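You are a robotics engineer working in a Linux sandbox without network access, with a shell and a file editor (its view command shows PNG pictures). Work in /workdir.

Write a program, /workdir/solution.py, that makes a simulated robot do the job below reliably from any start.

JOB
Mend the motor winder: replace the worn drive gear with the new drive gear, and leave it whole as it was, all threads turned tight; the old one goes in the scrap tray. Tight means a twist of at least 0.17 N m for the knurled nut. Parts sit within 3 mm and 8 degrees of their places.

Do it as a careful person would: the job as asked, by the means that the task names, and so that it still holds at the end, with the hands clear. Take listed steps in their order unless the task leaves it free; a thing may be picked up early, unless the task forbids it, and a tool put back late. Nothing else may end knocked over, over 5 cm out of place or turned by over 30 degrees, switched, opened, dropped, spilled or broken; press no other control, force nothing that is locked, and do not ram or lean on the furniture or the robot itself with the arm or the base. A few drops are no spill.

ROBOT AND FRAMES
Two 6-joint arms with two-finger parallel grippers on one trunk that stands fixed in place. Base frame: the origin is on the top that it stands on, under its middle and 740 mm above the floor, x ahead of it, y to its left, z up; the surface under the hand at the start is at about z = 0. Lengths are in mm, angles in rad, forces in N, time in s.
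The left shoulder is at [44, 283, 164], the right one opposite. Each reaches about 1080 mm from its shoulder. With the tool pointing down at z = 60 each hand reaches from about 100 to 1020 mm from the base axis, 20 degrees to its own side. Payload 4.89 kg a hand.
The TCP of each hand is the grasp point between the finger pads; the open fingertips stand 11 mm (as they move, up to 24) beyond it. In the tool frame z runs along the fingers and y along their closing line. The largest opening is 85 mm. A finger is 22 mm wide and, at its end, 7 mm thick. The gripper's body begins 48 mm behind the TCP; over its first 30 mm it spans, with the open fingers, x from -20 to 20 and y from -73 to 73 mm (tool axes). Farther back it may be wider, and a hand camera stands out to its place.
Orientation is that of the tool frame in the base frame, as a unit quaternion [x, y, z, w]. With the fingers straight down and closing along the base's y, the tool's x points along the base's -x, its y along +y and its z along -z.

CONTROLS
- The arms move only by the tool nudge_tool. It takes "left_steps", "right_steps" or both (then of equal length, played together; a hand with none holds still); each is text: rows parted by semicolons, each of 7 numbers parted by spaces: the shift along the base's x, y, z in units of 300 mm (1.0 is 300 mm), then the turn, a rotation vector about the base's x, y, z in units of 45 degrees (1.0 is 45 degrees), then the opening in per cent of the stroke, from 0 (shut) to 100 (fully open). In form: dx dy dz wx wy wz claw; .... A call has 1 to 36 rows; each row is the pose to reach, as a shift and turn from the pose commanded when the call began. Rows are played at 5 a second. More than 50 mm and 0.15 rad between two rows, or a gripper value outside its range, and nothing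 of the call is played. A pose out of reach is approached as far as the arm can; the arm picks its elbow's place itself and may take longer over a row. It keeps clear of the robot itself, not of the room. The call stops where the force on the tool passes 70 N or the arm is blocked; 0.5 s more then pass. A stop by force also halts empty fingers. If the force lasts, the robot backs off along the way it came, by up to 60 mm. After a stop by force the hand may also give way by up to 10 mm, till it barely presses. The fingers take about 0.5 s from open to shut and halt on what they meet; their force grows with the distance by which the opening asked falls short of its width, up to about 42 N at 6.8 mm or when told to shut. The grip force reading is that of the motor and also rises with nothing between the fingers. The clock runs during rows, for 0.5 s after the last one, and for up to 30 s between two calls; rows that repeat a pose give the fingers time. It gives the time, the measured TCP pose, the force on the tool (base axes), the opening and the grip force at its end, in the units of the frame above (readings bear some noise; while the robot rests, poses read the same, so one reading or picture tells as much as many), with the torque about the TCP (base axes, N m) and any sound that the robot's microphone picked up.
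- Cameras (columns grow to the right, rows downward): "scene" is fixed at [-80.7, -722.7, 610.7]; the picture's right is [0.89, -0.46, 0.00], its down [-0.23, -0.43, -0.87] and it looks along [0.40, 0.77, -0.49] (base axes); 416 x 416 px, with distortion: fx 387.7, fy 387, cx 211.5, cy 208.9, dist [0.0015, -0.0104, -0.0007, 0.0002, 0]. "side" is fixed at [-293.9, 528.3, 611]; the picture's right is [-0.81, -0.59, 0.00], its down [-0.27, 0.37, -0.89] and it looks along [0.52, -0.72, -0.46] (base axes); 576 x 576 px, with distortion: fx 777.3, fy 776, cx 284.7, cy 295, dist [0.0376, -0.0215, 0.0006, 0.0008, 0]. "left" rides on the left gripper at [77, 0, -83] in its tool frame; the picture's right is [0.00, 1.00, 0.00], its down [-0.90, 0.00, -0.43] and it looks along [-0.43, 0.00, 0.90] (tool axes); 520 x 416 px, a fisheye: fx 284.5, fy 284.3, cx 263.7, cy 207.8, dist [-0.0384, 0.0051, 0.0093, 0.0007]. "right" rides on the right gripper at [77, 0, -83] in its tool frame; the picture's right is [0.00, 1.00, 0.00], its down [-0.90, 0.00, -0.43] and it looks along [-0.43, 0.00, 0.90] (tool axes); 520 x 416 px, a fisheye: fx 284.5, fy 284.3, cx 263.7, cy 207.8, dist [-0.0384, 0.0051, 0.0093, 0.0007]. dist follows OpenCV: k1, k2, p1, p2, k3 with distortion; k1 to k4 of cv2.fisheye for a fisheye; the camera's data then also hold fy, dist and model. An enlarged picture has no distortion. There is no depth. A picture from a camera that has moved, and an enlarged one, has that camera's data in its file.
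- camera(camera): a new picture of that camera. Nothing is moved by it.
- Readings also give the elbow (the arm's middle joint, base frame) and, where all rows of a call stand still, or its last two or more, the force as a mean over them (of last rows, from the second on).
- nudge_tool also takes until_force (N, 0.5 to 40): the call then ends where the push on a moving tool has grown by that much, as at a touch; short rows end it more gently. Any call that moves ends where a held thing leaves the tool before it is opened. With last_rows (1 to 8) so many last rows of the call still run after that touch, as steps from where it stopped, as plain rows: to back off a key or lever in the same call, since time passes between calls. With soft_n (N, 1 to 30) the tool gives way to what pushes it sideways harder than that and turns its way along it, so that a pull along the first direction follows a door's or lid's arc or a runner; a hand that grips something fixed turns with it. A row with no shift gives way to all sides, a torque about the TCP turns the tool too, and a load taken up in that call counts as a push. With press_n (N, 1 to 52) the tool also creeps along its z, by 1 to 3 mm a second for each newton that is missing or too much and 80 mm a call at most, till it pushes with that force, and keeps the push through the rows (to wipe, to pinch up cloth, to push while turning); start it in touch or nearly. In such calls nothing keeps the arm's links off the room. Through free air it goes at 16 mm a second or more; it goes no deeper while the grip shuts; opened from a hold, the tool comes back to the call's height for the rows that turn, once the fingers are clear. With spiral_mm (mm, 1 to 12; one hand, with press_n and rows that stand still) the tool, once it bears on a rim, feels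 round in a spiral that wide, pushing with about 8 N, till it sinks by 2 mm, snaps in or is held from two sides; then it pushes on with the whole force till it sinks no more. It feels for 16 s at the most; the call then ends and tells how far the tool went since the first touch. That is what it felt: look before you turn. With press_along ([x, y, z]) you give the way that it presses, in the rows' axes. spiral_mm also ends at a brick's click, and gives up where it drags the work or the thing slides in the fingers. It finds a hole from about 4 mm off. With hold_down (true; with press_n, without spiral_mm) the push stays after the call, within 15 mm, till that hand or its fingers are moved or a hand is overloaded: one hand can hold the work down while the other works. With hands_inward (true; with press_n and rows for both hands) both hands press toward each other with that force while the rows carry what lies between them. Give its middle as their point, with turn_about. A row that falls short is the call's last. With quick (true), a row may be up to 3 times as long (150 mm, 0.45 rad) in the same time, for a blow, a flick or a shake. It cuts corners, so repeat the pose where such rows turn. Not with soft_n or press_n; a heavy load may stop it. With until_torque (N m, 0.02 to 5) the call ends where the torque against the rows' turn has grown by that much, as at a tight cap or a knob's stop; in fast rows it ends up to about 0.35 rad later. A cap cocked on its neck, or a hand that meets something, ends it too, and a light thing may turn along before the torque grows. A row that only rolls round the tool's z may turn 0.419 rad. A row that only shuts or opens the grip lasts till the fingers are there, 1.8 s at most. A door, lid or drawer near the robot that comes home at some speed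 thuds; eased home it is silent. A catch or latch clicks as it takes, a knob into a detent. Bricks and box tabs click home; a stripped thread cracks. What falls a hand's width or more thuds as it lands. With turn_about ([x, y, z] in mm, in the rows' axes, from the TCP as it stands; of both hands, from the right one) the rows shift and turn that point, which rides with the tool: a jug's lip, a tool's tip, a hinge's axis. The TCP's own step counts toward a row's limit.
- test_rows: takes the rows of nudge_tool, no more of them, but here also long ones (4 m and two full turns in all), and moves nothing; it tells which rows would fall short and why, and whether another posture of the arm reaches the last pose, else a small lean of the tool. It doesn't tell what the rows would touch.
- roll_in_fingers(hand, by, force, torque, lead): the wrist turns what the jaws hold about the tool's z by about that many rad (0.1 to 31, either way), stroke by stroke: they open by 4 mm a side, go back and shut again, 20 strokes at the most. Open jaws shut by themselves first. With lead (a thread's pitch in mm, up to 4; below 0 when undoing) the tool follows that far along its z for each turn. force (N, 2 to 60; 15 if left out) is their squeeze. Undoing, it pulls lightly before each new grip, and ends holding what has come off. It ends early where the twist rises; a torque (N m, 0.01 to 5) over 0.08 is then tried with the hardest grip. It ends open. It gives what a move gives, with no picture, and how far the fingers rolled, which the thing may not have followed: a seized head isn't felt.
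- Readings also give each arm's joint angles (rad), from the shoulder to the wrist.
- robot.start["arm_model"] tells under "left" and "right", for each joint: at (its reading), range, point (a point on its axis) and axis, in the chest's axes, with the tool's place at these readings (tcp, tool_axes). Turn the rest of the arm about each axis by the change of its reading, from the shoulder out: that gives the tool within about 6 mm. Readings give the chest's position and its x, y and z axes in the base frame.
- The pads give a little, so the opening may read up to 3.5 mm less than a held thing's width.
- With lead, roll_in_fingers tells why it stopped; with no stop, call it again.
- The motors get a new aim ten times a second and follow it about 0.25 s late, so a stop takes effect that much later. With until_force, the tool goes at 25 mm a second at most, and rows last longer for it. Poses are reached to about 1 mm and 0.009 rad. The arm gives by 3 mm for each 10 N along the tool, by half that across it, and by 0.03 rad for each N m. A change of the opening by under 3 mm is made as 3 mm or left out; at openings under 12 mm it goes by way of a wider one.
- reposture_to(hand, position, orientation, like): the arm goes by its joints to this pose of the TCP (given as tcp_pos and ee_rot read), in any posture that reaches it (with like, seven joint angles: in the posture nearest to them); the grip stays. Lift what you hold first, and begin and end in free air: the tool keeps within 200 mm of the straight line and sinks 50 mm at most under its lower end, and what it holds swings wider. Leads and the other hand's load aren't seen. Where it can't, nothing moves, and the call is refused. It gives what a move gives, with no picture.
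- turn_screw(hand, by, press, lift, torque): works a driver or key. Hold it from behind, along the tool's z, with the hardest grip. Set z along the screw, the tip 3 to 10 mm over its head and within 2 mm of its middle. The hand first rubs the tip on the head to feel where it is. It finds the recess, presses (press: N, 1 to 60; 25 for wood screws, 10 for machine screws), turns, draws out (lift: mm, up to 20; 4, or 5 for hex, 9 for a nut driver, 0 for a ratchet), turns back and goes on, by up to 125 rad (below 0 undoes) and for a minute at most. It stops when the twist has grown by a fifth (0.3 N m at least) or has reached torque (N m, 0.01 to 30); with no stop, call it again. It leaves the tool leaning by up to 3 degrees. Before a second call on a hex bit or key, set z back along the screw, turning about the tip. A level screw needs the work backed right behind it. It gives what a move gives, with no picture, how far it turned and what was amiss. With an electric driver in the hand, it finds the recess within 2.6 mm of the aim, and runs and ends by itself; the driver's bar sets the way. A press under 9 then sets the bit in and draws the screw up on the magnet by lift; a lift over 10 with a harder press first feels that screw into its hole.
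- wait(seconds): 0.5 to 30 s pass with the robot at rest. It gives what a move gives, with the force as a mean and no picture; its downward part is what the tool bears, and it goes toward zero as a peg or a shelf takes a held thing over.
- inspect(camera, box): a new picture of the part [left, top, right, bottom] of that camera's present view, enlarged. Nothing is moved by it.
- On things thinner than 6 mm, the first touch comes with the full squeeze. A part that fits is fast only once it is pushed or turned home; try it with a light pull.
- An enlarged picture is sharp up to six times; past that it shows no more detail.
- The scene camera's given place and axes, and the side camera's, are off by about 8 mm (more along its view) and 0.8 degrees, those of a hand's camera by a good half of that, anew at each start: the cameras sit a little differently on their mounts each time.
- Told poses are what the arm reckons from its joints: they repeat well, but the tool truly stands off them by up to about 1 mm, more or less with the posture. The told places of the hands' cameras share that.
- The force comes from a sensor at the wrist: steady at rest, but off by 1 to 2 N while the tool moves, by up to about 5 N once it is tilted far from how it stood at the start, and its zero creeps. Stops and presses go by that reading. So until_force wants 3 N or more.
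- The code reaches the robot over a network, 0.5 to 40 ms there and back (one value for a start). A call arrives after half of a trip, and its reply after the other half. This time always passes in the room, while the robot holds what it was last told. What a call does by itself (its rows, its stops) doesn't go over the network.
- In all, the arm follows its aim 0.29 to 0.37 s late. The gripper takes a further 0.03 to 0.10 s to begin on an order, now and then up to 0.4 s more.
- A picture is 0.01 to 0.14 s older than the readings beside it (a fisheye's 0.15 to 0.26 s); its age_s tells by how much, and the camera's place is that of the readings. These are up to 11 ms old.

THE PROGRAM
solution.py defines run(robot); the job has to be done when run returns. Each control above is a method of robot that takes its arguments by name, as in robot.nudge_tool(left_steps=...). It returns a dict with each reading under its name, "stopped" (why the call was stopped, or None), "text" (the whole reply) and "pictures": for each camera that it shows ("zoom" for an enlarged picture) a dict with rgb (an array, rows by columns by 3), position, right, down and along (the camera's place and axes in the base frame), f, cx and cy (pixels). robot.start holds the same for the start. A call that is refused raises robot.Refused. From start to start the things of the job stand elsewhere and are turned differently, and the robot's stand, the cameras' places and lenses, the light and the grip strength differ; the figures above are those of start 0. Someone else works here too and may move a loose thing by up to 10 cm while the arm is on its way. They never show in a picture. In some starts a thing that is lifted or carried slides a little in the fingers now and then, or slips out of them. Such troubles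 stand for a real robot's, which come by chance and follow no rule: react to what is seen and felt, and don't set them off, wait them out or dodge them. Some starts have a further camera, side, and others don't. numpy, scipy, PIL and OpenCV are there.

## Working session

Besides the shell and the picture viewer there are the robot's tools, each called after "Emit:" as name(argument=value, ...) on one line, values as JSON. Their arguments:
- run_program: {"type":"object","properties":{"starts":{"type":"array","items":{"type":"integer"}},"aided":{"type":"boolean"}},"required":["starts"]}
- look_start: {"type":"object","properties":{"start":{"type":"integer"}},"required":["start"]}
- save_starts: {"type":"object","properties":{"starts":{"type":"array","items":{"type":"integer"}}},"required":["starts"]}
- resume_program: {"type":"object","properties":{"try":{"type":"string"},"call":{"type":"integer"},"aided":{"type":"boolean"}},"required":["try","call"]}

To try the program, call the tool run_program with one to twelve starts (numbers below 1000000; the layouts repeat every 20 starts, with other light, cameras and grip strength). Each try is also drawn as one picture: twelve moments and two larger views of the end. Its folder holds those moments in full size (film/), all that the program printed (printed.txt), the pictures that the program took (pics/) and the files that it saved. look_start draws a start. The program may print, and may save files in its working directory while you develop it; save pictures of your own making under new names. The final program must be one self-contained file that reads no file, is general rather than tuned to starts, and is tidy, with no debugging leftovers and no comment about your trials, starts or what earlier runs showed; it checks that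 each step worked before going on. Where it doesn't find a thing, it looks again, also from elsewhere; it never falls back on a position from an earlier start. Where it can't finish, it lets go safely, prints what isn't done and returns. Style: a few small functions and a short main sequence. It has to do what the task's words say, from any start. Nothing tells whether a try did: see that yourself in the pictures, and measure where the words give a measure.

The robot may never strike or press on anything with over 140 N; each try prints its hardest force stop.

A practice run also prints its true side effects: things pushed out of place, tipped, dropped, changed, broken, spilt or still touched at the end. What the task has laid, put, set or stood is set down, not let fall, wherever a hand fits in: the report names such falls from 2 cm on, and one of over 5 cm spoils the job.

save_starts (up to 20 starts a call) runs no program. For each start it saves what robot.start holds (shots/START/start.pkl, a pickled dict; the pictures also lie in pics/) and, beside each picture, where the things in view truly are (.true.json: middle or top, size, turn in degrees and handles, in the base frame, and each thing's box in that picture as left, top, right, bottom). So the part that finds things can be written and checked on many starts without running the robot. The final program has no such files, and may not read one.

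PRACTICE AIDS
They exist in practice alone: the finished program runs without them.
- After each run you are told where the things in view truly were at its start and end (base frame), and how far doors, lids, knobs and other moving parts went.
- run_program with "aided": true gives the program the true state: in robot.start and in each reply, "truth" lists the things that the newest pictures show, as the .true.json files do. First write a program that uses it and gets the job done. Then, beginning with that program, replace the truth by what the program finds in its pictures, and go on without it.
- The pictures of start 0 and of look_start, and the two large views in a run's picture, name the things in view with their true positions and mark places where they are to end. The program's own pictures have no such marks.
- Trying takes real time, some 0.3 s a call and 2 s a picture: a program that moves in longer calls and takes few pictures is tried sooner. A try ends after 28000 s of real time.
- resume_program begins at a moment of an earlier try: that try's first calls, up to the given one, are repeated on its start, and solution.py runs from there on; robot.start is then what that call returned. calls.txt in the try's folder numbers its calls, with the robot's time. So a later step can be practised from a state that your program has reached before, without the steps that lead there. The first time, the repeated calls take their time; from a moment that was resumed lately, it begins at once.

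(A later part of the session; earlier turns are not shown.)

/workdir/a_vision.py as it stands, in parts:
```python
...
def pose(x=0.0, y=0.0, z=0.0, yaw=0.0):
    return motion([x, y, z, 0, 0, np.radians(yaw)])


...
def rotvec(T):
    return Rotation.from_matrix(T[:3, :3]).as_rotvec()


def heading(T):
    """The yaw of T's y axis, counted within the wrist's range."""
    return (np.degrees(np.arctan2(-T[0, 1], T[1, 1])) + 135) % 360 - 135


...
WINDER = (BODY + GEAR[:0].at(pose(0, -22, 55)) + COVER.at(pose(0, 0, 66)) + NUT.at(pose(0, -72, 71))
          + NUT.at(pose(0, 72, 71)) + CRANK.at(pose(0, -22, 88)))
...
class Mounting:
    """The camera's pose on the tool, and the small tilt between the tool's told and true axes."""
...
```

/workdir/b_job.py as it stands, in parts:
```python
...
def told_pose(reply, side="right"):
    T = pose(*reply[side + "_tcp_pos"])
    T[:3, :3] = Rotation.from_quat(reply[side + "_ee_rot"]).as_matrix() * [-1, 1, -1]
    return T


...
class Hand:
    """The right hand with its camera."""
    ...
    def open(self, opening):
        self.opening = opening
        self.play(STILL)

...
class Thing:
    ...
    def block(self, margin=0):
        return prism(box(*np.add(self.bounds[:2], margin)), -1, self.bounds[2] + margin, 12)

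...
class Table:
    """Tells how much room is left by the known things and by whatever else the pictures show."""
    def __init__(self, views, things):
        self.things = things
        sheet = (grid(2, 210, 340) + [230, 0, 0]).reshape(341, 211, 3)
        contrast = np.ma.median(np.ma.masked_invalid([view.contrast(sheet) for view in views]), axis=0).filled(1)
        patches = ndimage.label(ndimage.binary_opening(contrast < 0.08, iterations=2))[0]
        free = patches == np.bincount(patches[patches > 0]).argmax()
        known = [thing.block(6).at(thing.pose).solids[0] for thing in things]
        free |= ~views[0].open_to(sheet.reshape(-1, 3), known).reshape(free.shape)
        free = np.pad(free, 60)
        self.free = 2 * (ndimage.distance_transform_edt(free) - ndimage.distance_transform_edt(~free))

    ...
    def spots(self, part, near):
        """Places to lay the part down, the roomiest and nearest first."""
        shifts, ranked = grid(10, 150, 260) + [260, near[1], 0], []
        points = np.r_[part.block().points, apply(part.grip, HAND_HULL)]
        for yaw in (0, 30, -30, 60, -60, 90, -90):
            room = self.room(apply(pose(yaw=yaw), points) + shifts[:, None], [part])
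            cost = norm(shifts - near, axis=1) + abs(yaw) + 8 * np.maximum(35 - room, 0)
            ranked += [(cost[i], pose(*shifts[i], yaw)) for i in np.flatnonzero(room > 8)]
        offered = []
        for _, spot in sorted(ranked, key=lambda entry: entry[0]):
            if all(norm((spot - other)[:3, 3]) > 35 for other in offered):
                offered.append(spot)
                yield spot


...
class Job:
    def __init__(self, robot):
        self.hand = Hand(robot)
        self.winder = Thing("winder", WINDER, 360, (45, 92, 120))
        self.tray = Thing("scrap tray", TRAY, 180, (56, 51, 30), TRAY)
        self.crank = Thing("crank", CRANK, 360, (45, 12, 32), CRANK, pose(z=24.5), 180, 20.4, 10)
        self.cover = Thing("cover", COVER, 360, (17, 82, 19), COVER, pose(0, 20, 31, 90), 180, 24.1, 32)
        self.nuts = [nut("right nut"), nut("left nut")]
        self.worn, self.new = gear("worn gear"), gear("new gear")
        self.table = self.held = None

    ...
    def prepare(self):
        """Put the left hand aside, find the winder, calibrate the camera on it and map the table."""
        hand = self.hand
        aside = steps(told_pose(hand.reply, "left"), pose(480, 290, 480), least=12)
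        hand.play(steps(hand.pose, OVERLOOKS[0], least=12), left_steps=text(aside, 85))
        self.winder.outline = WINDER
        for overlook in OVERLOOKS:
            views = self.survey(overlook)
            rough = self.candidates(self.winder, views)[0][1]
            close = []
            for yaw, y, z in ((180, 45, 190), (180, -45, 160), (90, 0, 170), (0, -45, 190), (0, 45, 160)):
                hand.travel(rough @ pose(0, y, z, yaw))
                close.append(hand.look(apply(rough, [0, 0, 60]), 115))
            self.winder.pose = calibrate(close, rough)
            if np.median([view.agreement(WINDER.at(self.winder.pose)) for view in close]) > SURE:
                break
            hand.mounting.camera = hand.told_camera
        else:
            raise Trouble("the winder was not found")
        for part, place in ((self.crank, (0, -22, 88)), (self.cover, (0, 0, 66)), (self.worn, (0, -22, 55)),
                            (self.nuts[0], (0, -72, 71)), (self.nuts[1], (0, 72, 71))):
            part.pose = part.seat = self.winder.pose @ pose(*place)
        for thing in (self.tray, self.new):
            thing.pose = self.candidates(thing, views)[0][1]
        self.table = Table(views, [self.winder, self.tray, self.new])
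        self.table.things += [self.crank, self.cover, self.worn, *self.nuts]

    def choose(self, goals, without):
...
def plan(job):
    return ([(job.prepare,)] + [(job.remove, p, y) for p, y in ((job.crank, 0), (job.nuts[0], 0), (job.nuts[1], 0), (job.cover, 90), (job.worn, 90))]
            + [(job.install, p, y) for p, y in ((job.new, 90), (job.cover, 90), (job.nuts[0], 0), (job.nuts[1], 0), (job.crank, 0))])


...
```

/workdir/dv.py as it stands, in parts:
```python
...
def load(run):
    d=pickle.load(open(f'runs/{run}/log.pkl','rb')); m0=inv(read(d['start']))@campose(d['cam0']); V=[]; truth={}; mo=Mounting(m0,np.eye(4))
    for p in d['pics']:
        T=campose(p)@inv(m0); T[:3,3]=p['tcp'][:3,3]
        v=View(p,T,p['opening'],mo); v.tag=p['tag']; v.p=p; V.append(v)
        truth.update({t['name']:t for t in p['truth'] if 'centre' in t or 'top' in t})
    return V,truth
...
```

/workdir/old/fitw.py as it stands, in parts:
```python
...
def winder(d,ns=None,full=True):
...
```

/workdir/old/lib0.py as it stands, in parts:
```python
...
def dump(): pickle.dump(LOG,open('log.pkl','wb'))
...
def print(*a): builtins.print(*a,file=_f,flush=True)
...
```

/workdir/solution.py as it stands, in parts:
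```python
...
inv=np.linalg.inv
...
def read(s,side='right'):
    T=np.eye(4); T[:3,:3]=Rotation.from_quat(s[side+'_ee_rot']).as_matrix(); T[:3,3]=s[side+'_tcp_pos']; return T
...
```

```bash
cd /workdir && df -h . | tail -1 && cat > tail.py <<'E'


# ================================================================ development only
import pickle as _pk, sys as _sys, time as _time, traceback as _tb
_log = open('log.txt', 'w')
_REC = dict(views=[], fits=[], states={})
def _say(*a): print(*a, file=_log, flush=True)
def _who():
    f, out = _sys._getframe(2), []
    while f:
        n = f.f_code.co_name
        if not n.startswith(('_', '<')) and n not in ('run', 'play', 'main'): out.append(n)
        if n == 'run': break
        f = f.f_back
    return '.'.join(out[:4][::-1])
def _p(T):
    l = np.degrees(rotvec(pose(yaw=-heading(T)) @ T))
    return '%.1f %.1f %.1f y%.1f t(%.1f %.1f)' % (*T[:3, 3], heading(T), l[0], l[1])
class _Proxy:
    def __init__(s, r, n=0): s._r, s.n, s.start, s.Refused, s.truth = r, n, r.start, r.Refused, None
    def __getattr__(s, name):
        def _call(**k):
            s.n += 1
            try: o = getattr(s._r, name)(**k)
            except Exception as e:
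                _say(s.n, _who(), name, 'EXC', str(e)[:200]); raise
            opt = {a: b for a, b in k.items() if not a.endswith('steps')}
            if name == 'test_rows': _say(s.n, _who(), 'TEST', o['text'][:90].replace('\n', ' '))
            elif name in ('inspect', 'camera'):
                s.truth = o.get('truth')
                _say(s.n, _who(), 'PIC', '; '.join('%s %s y%s t%s f%s' % (t['name'][:9], [int(v) for v in t['centre']], t['yaw'], t['tilt'], t['foot_top_z'][0]) for t in s.truth or [] if 'centre' in t and any(w in t['name'] for w in _WATCH)))
            else:
                extra = [l for l in o['text'].split('\n') if l and not l.startswith(('left', 'right_', 'chest', 'time', 'head', 'right joints', 'stopped', 'stops so'))]
                _say(s.n, _who(), 't%.0f' % o['time'], _p(told_pose(o)), 'F', o['right_force'], 'Tz', o['right_torque'][2], 'op', o['right_opening'], opt or '', ('STOP ' + o['stopped'][:90]) if o['stopped'] else '', ' '.join(extra)[:250])
            return o
        return _call
_WATCH = ['drive', 'tray']
_look0, _track0 = Hand.look, track
def _look(s, point, radius):
    v = _look0(s, point, radius); v.n = s.robot.n
    _REC['views'].append(dict(n=v.n, who=_who(), f=v.f, c=v.centre, told=v.told, opening=s.reply['right_opening'], truth=s.robot.truth, point=point, radius=radius))
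    _REC['mounting'] = (s.mounting.camera, s.mounting.tilt)
    return v
Hand.look = _look
def _name(shape): return [k for k, v in globals().items() if v is shape][0]
def _track(view, shape, guess, *a, **k):
    q, T = _track0(view, shape, guess, *a, **k)
    _say('    FIT', _name(shape), '%.2f' % q, _p(T), ' from guess', _p(inv(guess) @ T), ' in hand', _p(inv(view.tool) @ T))
    _REC['fits'].append(dict(n=view.n, shape=_name(shape), guess=guess, T=T, q=q, who=_who()))
    return q, T
track = _track
def _dump(job):
    r, job.hand.robot = job.hand.robot, None
    d = {k: v for k, v in job.__dict__.items()}
    import copy
    b = _pk.dumps(_plain(d)); job.hand.robot = r
    return b
def _plain(d):
    h = d['hand']
    return dict(things={k: (t.pose, t.seat) for k, t in _things(d).items()}, held=d['held'], free=d['table'] and d['table'].free,
                hand=dict(opening=h.opening, lens=h.lens, told_camera=h.told_camera), mounting=(h.mounting.camera, h.mounting.tilt))
def _things(d): return {t.name: t for v in d.values() for t in (v if isinstance(v, list) else [v]) if isinstance(t, Thing)}
def run(robot):
    first = 0
    if _RESUME:
        n, blob = _pk.load(open('/workdir/runs/%s/rec.pkl' % _RESUME[0], 'rb'))['states'][_RESUME[1]]; st = _pk.loads(blob); first = _RESUME[1]
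        real = robot.start; px = _Proxy(robot, n); px.start = dict(real, pictures=dict(right=st['hand']['lens'])); job = Job(px)
        job.hand.__dict__.update(st['hand']); job.hand.mounting = Mounting(*st['mounting']); job.held = st['held']
        for k, t in _things(job.__dict__).items(): t.pose, t.seat = st['things'][k]
        job.table = Table.__new__(Table); job.table.free = st['free']; job.table.things = list(_things(job.__dict__).values())
    else:
        px = _Proxy(robot); job = Job(px)
    try:
        for i, (step, *arguments) in list(enumerate(plan(job)))[first:_LAST]:
            _REC['states'][i] = (px.n, _dump(job))
            name = arguments[0].name if arguments else ''
            _WATCH[:] = [name.split()[0 if 'gear' in name else -1], 'tray' if 'worn' in name else '#'] if name else ['new', 'tray']
            _say('=== STEP', i, step.__name__, name, 'after call', px.n, 'cpu %.0f' % _time.process_time())
            step(*arguments)
        print('finished', px.n, job.hand.reply['time'])
    except Exception:
        _say(_tb.format_exc()); print('step', i, 'call', px.n, _tb.format_exc().split('\n')[-2])
    finally:
        _pk.dump(_REC, open('rec.pkl', 'wb'))
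E
cat > mk.sh <<'E'
#!/bin/bash
# mk.sh [run step [last]]
cd /workdir; cat a_vision.py b_job.py > core.py; cat core.py tail.py > solution.py
if [ -n "$2" ]; then echo "_RESUME = ('$1', $2); _LAST = ${3:-None}" >> solution.py; grep "=== STEP $2 " runs/$1/log.txt; else echo "_RESUME = None; _LAST = ${1:-None}" >> solution.py; fi
python -c "import ast;ast.parse(open('solution.py').read())"
E
chmod +x mk.sh && python - <<'E'
s=open('b_job.py').read()
s=s.replace('Thing("winder", WINDER, 360, (45, 92, 120))','Thing("winder", WINDER, 360, (36, 92, 83), WINDER)').replace("        self.winder.outline = WINDER\n","")
s=s.replace('''        self.table = Table(views, [self.winder, self.tray, self.new])
        self.table.things += [self.crank, self.cover, self.worn, *self.nuts]
''','''        self.table = Table(views, [self.winder, self.tray, self.new, self.worn, self.cover, self.crank, *self.nuts])
''')
s=s.replace("cost = norm(shifts - near, axis=1) + abs(yaw) + 8 * np.maximum(35 - room, 0)","cost = norm(shifts - near, axis=1) + abs(yaw) + 8 * np.maximum(35 - room, 0) + np.maximum(170 - shifts[:, 0], 0)")
s=s.replace("thing.block(6)","thing.block(8)")
open('b_job.py','w').write(s)
E
grep -n "search(v" old/t*.py | head -3; ./mk.sh
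```

```text
/dev/vda        252G  1.9G   80G   3% /
```

Emit:
run_program(starts=[4], aided=true)

```text
start 4: the program ran to its end; ended at 267 s after 147 calls; force stops 0; side effects: none; picture: runs/012_start4/film.png
truly, at the start (base frame, mm): double gear middle [252.0, 70.0, 56.0], turned -90.0 degrees; new drive gear middle [362.0, 8.0, 22.0], turned 39.0 degrees; winder cover middle [252.0, 60.0, 76.0], turned -90.0 degrees; winder crank middle [247.0, 38.0, 104.0], turned 180.0 degrees; knurled nut middle [252.0, 132.0, 77.0], turned -90.0 degrees; knurled nut middle [252.0, -12.0, 77.0], turned -90.0 degrees; worn drive gear middle [252.0, 38.0, 77.0], turned -90.0 degrees; scrap tray top [290.0, 279.0, 4.0], turned -155.0 degrees; winder leaflet middle [581.0, 66.0, 133.0], turned -87.0 degrees; clamp bar middle [457.0, -265.0, 16.0], turned 0.0 degrees; scrap tray middle [290.0, 279.0, 15.0], turned -155.0 degrees; winding hook middle [252.0, 102.0, 38.0], turned to 0.0 degrees (shut 0.0, open 360.0); clamp bar middle [407.0, -265.0, 16.0], turned 0.0 degrees
truly, at the end (base frame, mm): double gear middle [252.0, 70.0, 56.0], turned -90.0 degrees; new drive gear middle [362.0, 8.0, 22.0], turned 39.0 degrees; winder cover middle [252.0, 60.0, 76.0], turned -90.0 degrees; winder crank middle [156.0, -80.0, 16.0], turned 180.0 degrees; knurled nut middle [153.0, 34.0, 10.0], turned 10.0 degrees; knurled nut middle [140.0, 130.0, 7.0], turned 15.0 degrees; worn drive gear middle [252.0, 38.0, 77.0], turned -90.0 degrees; scrap tray top [290.0, 279.0, 4.0], turned -155.0 degrees; scrap tray middle [290.0, 279.0, 15.0], turned -155.0 degrees; wing rib middle [292.0, -228.0, 18.0], turned -90.0 degrees; root rib middle [292.0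, -255.0, 18.0], turned -90.0 degrees; wing rib middle [292.0, -282.0, 18.0], turned -90.0 degrees; root rib middle [292.0, -309.0, 18.0], turned -90.0 degrees; wing rib middle [292.0, -336.0, 18.0], turned -90.0 degrees; clamp bar middle [407.0, -265.0, 16.0], turned 0.0 degrees; winder leaflet middle [581.0, 66.0, 133.0], turned -87.0 degrees
truly, parts that move: winding hook turns from 0 (shut) to 360 (open) degrees: 0 at the start, 0 to 0 on the way, 0 at the end
step 3 call 147 <run_path>.Slipped: the fingers are empty
```

```bash
cd /workdir && cut -c1-260 runs/012_start4/log.txt | grep -v "regrip\|unscrew.roll"
```

```text
=== STEP 0 prepare  after call 0 cpu 1
1 prepare t3 265.0 10.1 400.0 y-0.2 t(-0.0 11.9) F [0.2, 0.3, 0.1] Tz -0.01 op 85.1   
2 prepare.survey.travel.go t4 264.8 10.1 399.9 y0.3 t(0.0 12.0) F [0.3, 0.1, 0.0] Tz 0.0 op 85.1   
3 prepare.survey.look t5 264.9 10.1 399.9 y0.3 t(0.0 12.0) F [0.0, 0.4, 0.1] Tz 0.0 op 85.1   
4 prepare.survey.look PIC new drive [362, 8, 22] y39.0 t0 f0.0
5 prepare.survey.look t6 264.9 10.1 399.9 y0.3 t(0.0 12.0) F [0.2, 0.2, 0.2] Tz 0.0 op 85.1   
6 prepare.survey.look PIC new drive [362, 8, 22] y39.0 t0 f0.0
7 prepare.survey.look t7 264.9 10.1 399.9 y0.3 t(0.0 12.0) F [-0.1, 0.2, 0.0] Tz 0.0 op 85.1   
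8 prepare.survey.look PIC new drive [362, 8, 22] y39.0 t0 f0.0
9 prepare.travel.go t39 246.4 98.8 189.9 y180.7 t(-0.1 0.0) F [-0.1, -0.9, 0.7] Tz 0.01 op 85.1   
10 prepare.look t40 246.3 98.7 189.8 y180.5 t(-0.1 0.1) F [0.1, -0.9, 0.7] Tz 0.01 op 85.1   
11 prepare.look PIC new drive [362, 8, 22] y39.0 t0 f0.0; scrap tra [290, 279, 15] y-155.0 t0 f0.0
12 prepare.travel.go t41 248.3 8.1 160.3 y181.0 t(-0.2 -0.1) F [-0.2, -0.3, 0.6] Tz 0.0 op 85.1   
13 prepare.look t42 248.3 8.5 160.4 y181.0 t(0.0 0.0) F [-0.1, -0.2, 0.3] Tz 0.0 op 85.1   
14 prepare.look PIC new drive [362, 8, 22] y39.0 t0 f0.0; scrap tra [290, 279, 15] y-155.0 t0 f0.0
15 prepare.travel.go t45 246.8 53.2 169.9 y90.6 t(-0.1 0.1) F [0.4, -0.5, 0.1] Tz 0.0 op 85.1   
16 prepare.look t46 246.8 53.2 170.0 y90.8 t(-0.2 0.0) F [0.6, -1.0, 0.3] Tz 0.01 op 85.1   
17 prepare.look PIC new drive [362, 8, 22] y39.0 t0 f0.0; scrap tra [290, 279, 15] y-155.0 t0 f0.0
18 prepare.travel.go t49 248.5 9.0 189.9 y0.8 t(0.6 -0.2) F [-0.3, -0.1, 0.1] Tz 0.0 op 85.1   
19 prepare.look t50 248.4 9.1 189.8 y0.9 t(0.6 -0.3) F [0.1, -0.3, -0.1] Tz -0.01 op 85.1   
20 prepare.look PIC new drive [362, 8, 22] y39.0 t0 f0.0; scrap tra [290, 279, 15] y-155.0 t0 f0.0
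21 prepare.travel.go t51 246.4 98.1 159.9 y0.5 t(-0.2 0.2) F [0.4, -0.7, 0.1] Tz 0.01 op 85.1   
22 prepare.look t52 246.4 98.1 159.9 y0.5 t(-0.3 0.2) F [0.1, -0.4, 0.6] Tz 0.01 op 85.1   
23 prepare.look PIC new drive [362, 8, 22] y39.0 t0 f0.0; scrap tra [290, 279, 15] y-155.0 t0 f0.0
=== STEP 1 remove crank after call 23 cpu 44
24 remove.take_off.travel.go t67 252.1 37.7 159.9 y0.5 t(0.1 0.3) F [0.1, 0.0, 0.1] Tz -0.02 op 34.4   
25 remove.take_off.look t68 252.0 37.7 159.8 y0.5 t(0.1 0.3) F [0.2, -0.2, 0.2] Tz -0.01 op 34.4   
26 remove.take_off.look PIC winder cr [247, 38, 104] y180.0 t0 f88.0
27 remove.take_off.grasp.go t69 252.3 37.9 135.3 y-0.0 t(-0.5 -0.3) F [0.1, -0.5, 0.5] Tz 0.02 op 34.4   
28 take_off.grasp.sight.look t70 252.4 37.9 134.5 y-0.0 t(-0.3 -0.3) F [0.3, -1.0, 0.3] Tz 0.03 op 34.4   
29 take_off.grasp.sight.look PIC winder cr [247, 38, 104] y180.0 t0 f88.0
    FIT CRANK 0.84 252.2 37.8 88.0 y0.2 t(-0.0 -0.0)  from guess -0.1 -0.0 -0.0 y-0.0 t(-0.0 0.0)  in hand -0.5 0.1 -46.5 y0.2 t(0.2 0.4)
30 remove.take_off.grasp.go t70 252.4 38.3 128.9 y-0.0 t(0.1 0.3) F [0.1, -0.2, 1.1] Tz 0.03 op 34.4   
31 remove.take_off.grasp.feel t72 252.3 37.0 112.3 y0.5 t(0.1 -0.2) F [-0.4, -0.1, 0.7] Tz 0.02 op 34.4 {'until_force': 8}  
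32 take_off.grasp.shut.open t73 252.4 37.2 112.6 y0.5 t(-0.3 -0.3) F [0.2, 0.1, 1.2] Tz 0.02 op 20.4   
33 remove.draw_off.feel t75 252.0 37.5 125.8 y0.5 t(-0.3 -0.3) F [0.2, -0.5, 0.0] Tz -0.01 op 20.4 {'until_force': 12}  
34 remove.park.rise.go t76 251.8 37.5 160.7 y0.5 t(-0.3 -0.3) F [-0.2, -0.4, 0.0] Tz 0.0 op 20.4   
35 remove.park.reaches TEST every row is in reach
36 remove.park.travel.go t78 160.1 -80.8 158.4 y0.5 t(-0.3 -0.3) F [0.0, -0.3, -0.1] Tz 0.0 op 20.4   
37 park.set_down.see_held.look t78 160.4 -80.4 158.7 y0.5 t(-0.3 -0.3) F [0.2, -0.5, -0.3] Tz 0.0 op 20.4   
38 park.set_down.see_held.look PIC winder cr [155, -80, 150] y179.0 t1 f134.0
    FIT CRANK 0.80 159.7 -80.1 134.2 y-0.7 t(-0.3 0.7)  from guess -0.5 -0.3 0.1 y-0.9 t(-0.3 0.6)  in hand -0.9 0.4 -24.5 y-1.2 t(-0.0 1.0)
39 remove.park.set_down.go t80 160.4 -81.4 69.8 y0.9 t(0.1 -1.0) F [-0.4, -0.4, 0.4] Tz 0.01 op 20.4   
40 remove.park.set_down.feel t83 160.6 -80.2 24.5 y0.9 t(0.1 -1.0) F [0.2, -0.1, 1.1] Tz 0.0 op 20.4 {'until_force': 4} STOP stopped in row 13 (right hand): the force on the tool changed by as much as was asked; the 
41 remove.park.set_down.open t84 160.6 -80.2 24.4 y0.9 t(0.1 -1.0) F [0.3, -0.1, 0.9] Tz 0.0 op 31.9   
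42 park.set_down.rise.go t85 160.6 -80.1 160.2 y0.9 t(0.2 -1.1) F [0.0, -0.5, -0.3] Tz -0.01 op 31.9   
=== STEP 2 remove right nut after call 42 cpu 45
43 unscrew.take_off.travel.go t88 252.2 -12.2 159.8 y-89.7 t(-0.4 0.1) F [-0.1, -0.5, 0.2] Tz 0.0 op 38.1   
44 remove.unscrew.take_off.look t89 252.2 -12.3 159.9 y-89.5 t(-0.3 0.2) F [-0.3, -0.6, 0.0] Tz 0.0 op 38.1   
45 remove.unscrew.take_off.look PIC knurled n [252, 132, 77] y-90.0 t0 f71.0; knurled n [252, -12, 77] y-90.0 t0 f71.0
46 unscrew.take_off.grasp.go t90 252.4 -12.3 118.7 y-105.0 t(-0.0 0.2) F [0.6, 0.0, 0.6] Tz 0.01 op 38.1   
47 take_off.grasp.sight.look t91 252.3 -12.3 119.0 y-105.0 t(-0.0 0.3) F [0.2, -0.2, 0.8] Tz 0.01 op 38.1   
48 take_off.grasp.sight.look PIC knurled n [252, 132, 77] y-90.0 t0 f71.0; knurled n [252, -12, 77] y-90.0 t0 f71.0
    FIT NUT 0.80 252.3 -12.5 71.0 y0.1 t(-0.0 -0.0)  from guess -0.2 -0.3 0.0 y-0.1 t(-0.0 0.0)  in hand 0.5 -0.0 -48.0 y105.0 t(-0.3 0.1)
49 unscrew.take_off.grasp.go t92 252.8 -12.4 113.1 y-105.0 t(0.3 -0.2) F [-0.2, 0.0, 0.7] Tz 0.02 op 38.1   
50 unscrew.take_off.grasp.feel t94 252.4 -12.1 96.8 y-105.0 t(-0.5 -0.1) F [0.1, -0.3, 0.8] Tz 0.01 op 38.1 {'until_force': 8}  
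51 take_off.grasp.shut.open t95 252.3 -12.0 97.0 y-105.0 t(-0.5 -0.1) F [0.2, -0.2, 1.5] Tz 0.01 op 24.1   
88 remove.unscrew.feel t167 252.2 -12.1 114.9 y194.9 t(0.2 -0.0) F [0.1, -0.1, 0.0] Tz -0.01 op 24.9 {'until_force': 6}  
89 remove.park.rise.go t168 252.3 -12.1 160.3 y194.9 t(0.2 -0.0) F [0.4, -0.5, 0.2] Tz -0.01 op 24.9   
90 remove.park.reaches TEST every row is in reach
91 remove.park.travel.go t172 140.1 129.8 159.8 y90.1 t(0.0 0.0) F [0.4, -0.2, 0.0] Tz -0.01 op 23.2   
92 park.set_down.see_held.look t173 140.5 129.7 159.8 y90.1 t(-0.1 -0.1) F [0.3, -0.3, 0.0] Tz 0.01 op 23.2   
93 park.set_down.see_held.look PIC knurled n [252, 132, 77] y-90.0 t0 f71.0; knurled n [140, 130, 140] y21.0 t0 f134.0
    FIT NUT 0.91 140.4 129.5 133.9 y81.0 t(-0.2 -0.2)  from guess -0.3 0.1 0.1 y5.8 t(-0.0 -0.0)  in hand -0.3 0.1 -25.9 y-9.2 t(-0.0 -0.0)
94 remove.park.set_down.go t174 139.9 130.1 70.6 y84.3 t(-0.0 0.2) F [0.4, -0.2, 1.0] Tz 0.02 op 23.2   
95 remove.park.set_down.feel t178 140.0 129.6 26.1 y83.8 t(-0.1 0.1) F [0.2, -0.3, 1.3] Tz 0.02 op 23.2 {'until_force': 4} STOP stopped in row 13 (right hand): the force on the tool changed by as much as was asked; the 
96 remove.park.set_down.open t179 140.0 129.6 26.0 y83.8 t(-0.1 0.1) F [0.0, 0.1, 0.9] Tz 0.02 op 36.4   
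97 park.set_down.rise.go t180 140.1 130.1 160.4 y83.8 t(-0.1 0.1) F [0.2, -0.2, -0.1] Tz -0.01 op 36.4   
=== STEP 3 remove left nut after call 97 cpu 46
98 unscrew.take_off.travel.go t185 252.6 131.1 160.0 y-89.9 t(0.3 0.2) F [-0.6, -0.2, 0.6] Tz 0.02 op 39.2   
99 remove.unscrew.take_off.look t186 252.1 131.6 160.0 y-89.8 t(0.2 0.1) F [-0.7, -0.2, 0.6] Tz 0.01 op 39.2   
100 remove.unscrew.take_off.look PIC knurled n [252, 132, 77] y-90.0 t0 f71.0; knurled n [140, 130, 7] y15.0 t0 f0.0
101 unscrew.take_off.grasp.go t187 252.2 131.9 119.1 y-104.8 t(-0.1 -0.1) F [0.0, -0.3, 0.7] Tz 0.02 op 39.2   
102 take_off.grasp.sight.look t188 252.2 131.8 119.1 y-104.7 t(-0.1 -0.1) F [0.0, -0.4, 0.6] Tz 0.01 op 39.2   
103 take_off.grasp.sight.look PIC knurled n [252, 132, 77] y-90.0 t0 f71.0; knurled n [140, 130, 7] y15.0 t0 f0.0
    FIT NUT 0.89 252.3 131.9 71.0 y0.1 t(-0.0 -0.0)  from guess -0.4 0.1 0.0 y-0.1 t(-0.0 0.0)  in hand -0.1 0.1 -48.1 y104.8 t(-0.0 -0.1)
104 unscrew.take_off.grasp.go t189 252.2 131.5 112.5 y-105.2 t(-0.1 -0.1) F [0.3, -0.1, 0.8] Tz 0.03 op 39.2   
105 unscrew.take_off.grasp.feel t190 253.0 132.1 97.6 y-104.7 t(-0.2 -0.0) F [0.1, -0.6, 0.4] Tz 0.02 op 39.2 {'until_force': 8}  
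106 take_off.grasp.shut.open t191 252.4 132.5 97.4 y-104.7 t(-0.2 -0.0) F [-2.9, 0.6, 0.3] Tz 0.03 op 24.1   
143 remove.unscrew.feel t262 253.1 131.8 115.1 y194.9 t(0.4 0.1) F [0.0, -0.1, 0.2] Tz 0.0 op 24.9 {'until_force': 6}  
144 remove.park.rise.go t263 252.8 131.7 159.8 y194.8 t(0.3 -0.0) F [0.3, -0.1, 0.0] Tz -0.01 op 24.9   
145 remove.park.reaches TEST right hand would fall short: row 4, 5 (row 4: the arm would meet the other arm; short by 8
146 remove.park.reaches TEST every row is in reach
147 remove.park.travel.go t267 149.9 29.9 160.4 y90.2 t(-0.3 -0.2) F [0.6, 0.1, 0.5] Tz 0.01 op 0.0  STOP stopped in row 14 (right hand): the held thing left the tool; the commanded pose is now th heard: thud
Traceback (most recent call last):
  File "solution.py", line 888, in run
    step(*arguments)
    ~~~~^^^^^^^^^^^^
  File "solution.py", line 788, in remove
    (self.scrap if part is self.worn else self.park)(part)
    ~~~~~~~~~~~~~~~~~~~~~~~~~~~~~~~~~~~~~~~~~~~~~~~~^^^^^^
  File "solution.py", line 709, in park
    hand.travel(spot @ inv(self.held))
    ~~~~~~~~~~~^^^^^^^^^^^^^^^^^^^^^^^
  File "solution.py", line 428, in travel
    self.go(raised(goal, max(goal[2, 3], CARRY_HEIGHT)))
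    ~~~~~~~^^^^^^^^^^^^^^^^^^^^^^^^^^^^^^^^^^^^^^^^^^^^^
  File "solution.py", line 418, in go
    if self.play(rows) or norm((self.pose - goal)[:3, 3]) > 5:
       ~~~~~~~~~^^^^^^
  File "solution.py", line 410, in play
    raise Slipped("the fingers are empty")
<run_path>.Slipped: the fingers are empty
```

```bash
cd /workdir && cut -c1-150 runs/012_start4/log.txt | grep "regrip\|unscrew.roll" | sed 's/remove.//;s/unscrew.//' | head -42; sed -n '/^14[0-2] /p' runs/012_start4/log.txt | cut -c1-150; ls -la --time-style=full-iso runs/012_start4 runs/012_start4/pics | head -30
```

```text
52 roll t98 252.1 -12.5 97.6 y195.5 t(-0.4 -0.1) F [0.7, -1.4, 3.4] Tz -0.02 op 24.1   
53 regrip.open t99 252.1 -12.1 96.7 y195.1 t(-0.2 -0.1) F [0.2, -0.3, 0.6] Tz 0.0 op 34.7   
54 regrip.roll t103 252.3 -12.3 97.4 y-105.2 t(-0.3 -0.2) F [-0.1, 0.0, 0.4] Tz -0.01 op 34.7   
55 regrip.go t103 252.3 -12.4 97.4 y-105.1 t(0.2 0.0) F [0.6, 0.0, 0.1] Tz -0.01 op 34.7   
56 regrip.shut.open t105 252.1 -12.3 97.5 y-104.5 t(0.1 -0.1) F [-0.5, 0.0, 0.9] Tz 0.01 op 24.9   
57 roll t108 252.0 -12.4 98.2 y195.1 t(0.1 -0.2) F [-0.8, -1.1, 3.8] Tz -0.03 op 24.9   
58 regrip.open t109 252.1 -12.3 97.2 y194.7 t(0.1 0.2) F [-0.1, -0.3, -0.1] Tz 0.0 op 34.4   
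59 regrip.roll t112 251.9 -12.4 97.2 y-105.1 t(-0.2 -0.0) F [-0.1, 0.1, 0.4] Tz 0.01 op 34.4   
60 regrip.go t113 252.6 -12.6 98.8 y-104.9 t(-0.2 0.1) F [0.1, 0.0, 0.0] Tz -0.01 op 34.4   
61 regrip.shut.open t114 252.0 -12.3 99.1 y-105.0 t(0.2 -0.1) F [-4.7, 3.6, 0.5] Tz 0.02 op 24.1   
62 roll t117 252.4 -12.1 99.7 y195.4 t(0.1 -0.1) F [-0.9, 3.8, 2.1] Tz -0.04 op 23.5   
63 regrip.open t119 252.4 -12.1 99.6 y195.6 t(0.1 -0.2) F [0.1, 0.0, -0.3] Tz 0.0 op 34.4   
64 regrip.roll t122 252.7 -12.8 98.2 y-105.4 t(0.2 -0.3) F [0.5, -0.2, 0.1] Tz 0.01 op 34.4   
65 regrip.go t123 252.5 -12.0 100.0 y-105.0 t(-0.1 0.2) F [-0.6, -1.1, 0.4] Tz -0.01 op 34.4   
66 regrip.shut.open t124 252.3 -12.0 100.1 y-105.0 t(-0.1 0.2) F [-1.0, -0.5, 0.7] Tz 0.0 op 24.4   
67 roll t127 252.3 -12.2 101.0 y195.1 t(-0.1 0.2) F [-0.9, -1.1, 2.8] Tz -0.02 op 24.4   
68 regrip.open t128 252.2 -12.2 100.1 y194.8 t(-0.1 0.2) F [-0.4, -0.4, 0.2] Tz 0.01 op 34.4   
69 regrip.roll t132 252.3 -12.2 99.6 y-105.0 t(-0.1 0.1) F [0.4, -0.2, 0.4] Tz 0.01 op 34.4   
70 regrip.go t132 252.4 -12.3 100.6 y-104.8 t(-0.2 -0.0) F [-0.1, -0.3, 0.4] Tz 0.0 op 34.4   
71 regrip.shut.open t133 252.0 -12.8 100.6 y-105.3 t(-0.2 0.1) F [0.1, 0.2, 0.5] Tz 0.03 op 24.9   
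72 roll t137 251.4 -12.3 101.5 y195.6 t(-0.2 0.1) F [-3.6, -1.4, 3.5] Tz -0.02 op 24.9   
73 regrip.open t138 251.4 -12.3 101.5 y195.9 t(-0.2 0.1) F [0.2, -0.4, 0.3] Tz 0.0 op 34.7   
74 regrip.roll t142 251.9 -12.3 101.0 y-105.5 t(0.2 0.0) F [-0.4, 0.1, 0.0] Tz 0.01 op 34.7   
75 regrip.go t142 252.2 -13.6 100.7 y-105.1 t(0.2 0.0) F [0.0, 0.0, 0.3] Tz 0.01 op 34.7   
76 regrip.shut.open t144 251.8 -13.3 100.9 y-105.0 t(0.0 -0.2) F [-3.2, -0.5, 1.3] Tz 0.02 op 23.2   
77 roll t147 251.4 -12.5 101.7 y194.9 t(-0.3 -0.3) F [-3.4, 1.1, 3.6] Tz -0.01 op 23.2   
78 regrip.open t148 251.3 -12.5 101.6 y195.1 t(-0.4 -0.3) F [0.3, -0.2, 0.3] Tz 0.0 op 33.9   
79 regrip.roll t151 252.6 -13.3 100.4 y-105.3 t(-0.1 -0.1) F [-0.1, 0.0, 0.4] Tz 0.01 op 33.9   
80 regrip.go t152 252.4 -12.3 102.7 y-105.1 t(-0.1 -0.1) F [0.2, -0.3, -0.4] Tz -0.01 op 33.9   
81 regrip.shut.open t153 252.2 -12.2 102.8 y-105.1 t(-0.1 -0.1) F [-1.0, 0.2, 0.4] Tz -0.02 op 24.9   
82 roll t156 252.2 -12.3 103.7 y195.5 t(-0.0 -0.1) F [-0.2, -0.8, 2.8] Tz -0.03 op 24.9   
83 regrip.open t158 252.0 -12.2 102.3 y195.1 t(-0.0 -0.1) F [-0.3, 0.1, -0.2] Tz 0.01 op 34.4   
84 regrip.roll t161 252.1 -12.3 102.0 y-105.0 t(-0.1 -0.1) F [-0.1, -0.4, 0.3] Tz 0.0 op 34.4   
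85 regrip.go t162 252.1 -12.4 103.3 y-104.8 t(-0.1 -0.1) F [0.2, -0.3, 0.4] Tz 0.0 op 34.4   
86 regrip.shut.open t163 252.1 -12.3 103.4 y-104.8 t(-0.1 -0.1) F [0.0, -0.1, 0.9] Tz -0.01 op 24.9   
87 roll t166 252.1 -12.4 103.7 y195.1 t(0.2 -0.0) F [0.0, -0.4, 0.7] Tz -0.01 op 24.9   
107 roll t195 252.5 131.9 98.0 y194.7 t(0.3 -0.2) F [-1.7, 0.7, 2.7] Tz -0.02 op 24.1   
108 regrip.open t196 252.5 131.9 97.9 y194.7 t(0.3 -0.2) F [-0.3, 0.1, 0.2] Tz 0.0 op 34.7   
109 regrip.roll t199 252.7 132.3 97.0 y-105.0 t(0.2 -0.1) F [0.0, 0.0, 0.5] Tz 0.01 op 34.7   
110 regrip.go t200 252.8 132.2 98.0 y-105.0 t(0.1 -0.1) F [0.2, -0.1, 0.4] Tz -0.01 op 34.7   
111 regrip.shut.open t201 252.5 132.4 98.2 y-104.9 t(0.0 -0.2) F [-1.8, 0.5, 1.1] Tz 0.02 op 24.9   
112 roll t204 252.8 131.9 99.1 y195.1 t(-0.2 0.3) F [-1.4, -0.8, 3.0] Tz -0.03 op 24.9   
140 remove.unscrew.regrip.go t257 252.8 132.1 103.5 y-104.7 t(0.0 -0.2) F [0.2, -0.2, 0.3] Tz -0.01 op 34.4   
141 unscrew.regrip.shut.open t258 252.4 132.3 103.6 y-104.7 t(-0.1 -0.1) F [-2.2, 1.4, 1.3] Tz -0.02 op 24.9   
142 remove.unscrew.roll t261 253.0 132.2 103.9 y195.2 t(0.2 0.1) F [-1.2, 0.0, 3.5] Tz 0.0 op 24.9   
runs/012_start4:
total 7356
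drwxr-xr-x  4 agent agent    4096 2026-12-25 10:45:44.393226525 +0000 .
drwxr-xr-x 31 agent agent    4096 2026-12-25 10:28:14.505273674 +0000 ..
-rw-r--r--  1 agent agent    3160 1970-01-01 00:00:00.000000000 +0000 calls.txt
drwxr-xr-x  2 agent agent    4096 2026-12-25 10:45:44.377226525 +0000 film
-rw-r--r--  1 agent agent 1133145 1970-01-01 00:00:00.000000000 +0000 film.png
-rw-r--r--  1 agent agent   17418 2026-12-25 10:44:39.777229427 +0000 log.txt
drwxr-xr-x  2 agent agent    4096 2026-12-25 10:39:53.826483590 +0000 pics
-rw-r--r--  1 agent agent      58 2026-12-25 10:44:39.777229427 +0000 printed.txt
-rw-r--r--  1 agent agent 6309385 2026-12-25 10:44:39.782020196 +0000 rec.pkl
-rw-r--r--  1 agent agent   40077 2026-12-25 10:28:14.511695060 +0000 solution.py

runs/012_start4/pics:
total 7112
drwxr-xr-x 2 agent agent   4096 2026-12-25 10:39:53.826483590 +0000 .
drwxr-xr-x 4 agent agent   4096 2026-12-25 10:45:44.393226525 +0000 ..
-rw-r--r-- 1 agent agent    269 1970-01-01 00:00:00.000000000 +0000 000_left.json
-rw-r--r-- 1 agent agent 315887 1970-01-01 00:00:00.000000000 +0000 000_left.png
-rw-r--r-- 1 agent agent    267 1970-01-01 00:00:00.000000000 +0000 000_right.json
-rw-r--r-- 1 agent agent 330791 1970-01-01 00:00:00.000000000 +0000 000_right.png
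-rw-r--r-- 1 agent agent    273 1970-01-01 00:00:00.000000000 +0000 000_scene.json
-rw-r--r-- 1 agent agent 231246 1970-01-01 00:00:00.000000000 +0000 000_scene.png
-rw-r--r-- 1 agent agent    273 1970-01-01 00:00:00.000000000 +0000 000_side.json
-rw-r--r-- 1 agent agent 447606 1970-01-01 00:00:00.000000000 +0000 000_side.png
-rw-r--r-- 1 agent agent    192 1970-01-01 00:00:00.000000000 +0000 004_zoom.json
-rw-r--r-- 1 agent agent 379604 1970-01-01 00:00:00.000000000 +0000 004_zoom.png
-rw-r--r-- 1 agent agent    192 1970-01-01 00:00:00.000000000 +0000 007_zoom.json
-rw-r--r-- 1 agent agent 358613 1970-01-01 00:00:00.000000000 +0000 007_zoom.png
-rw-r--r-- 1 agent agent    190 1970-01-01 00:00:00.000000000 +0000 009_zoom.json
```

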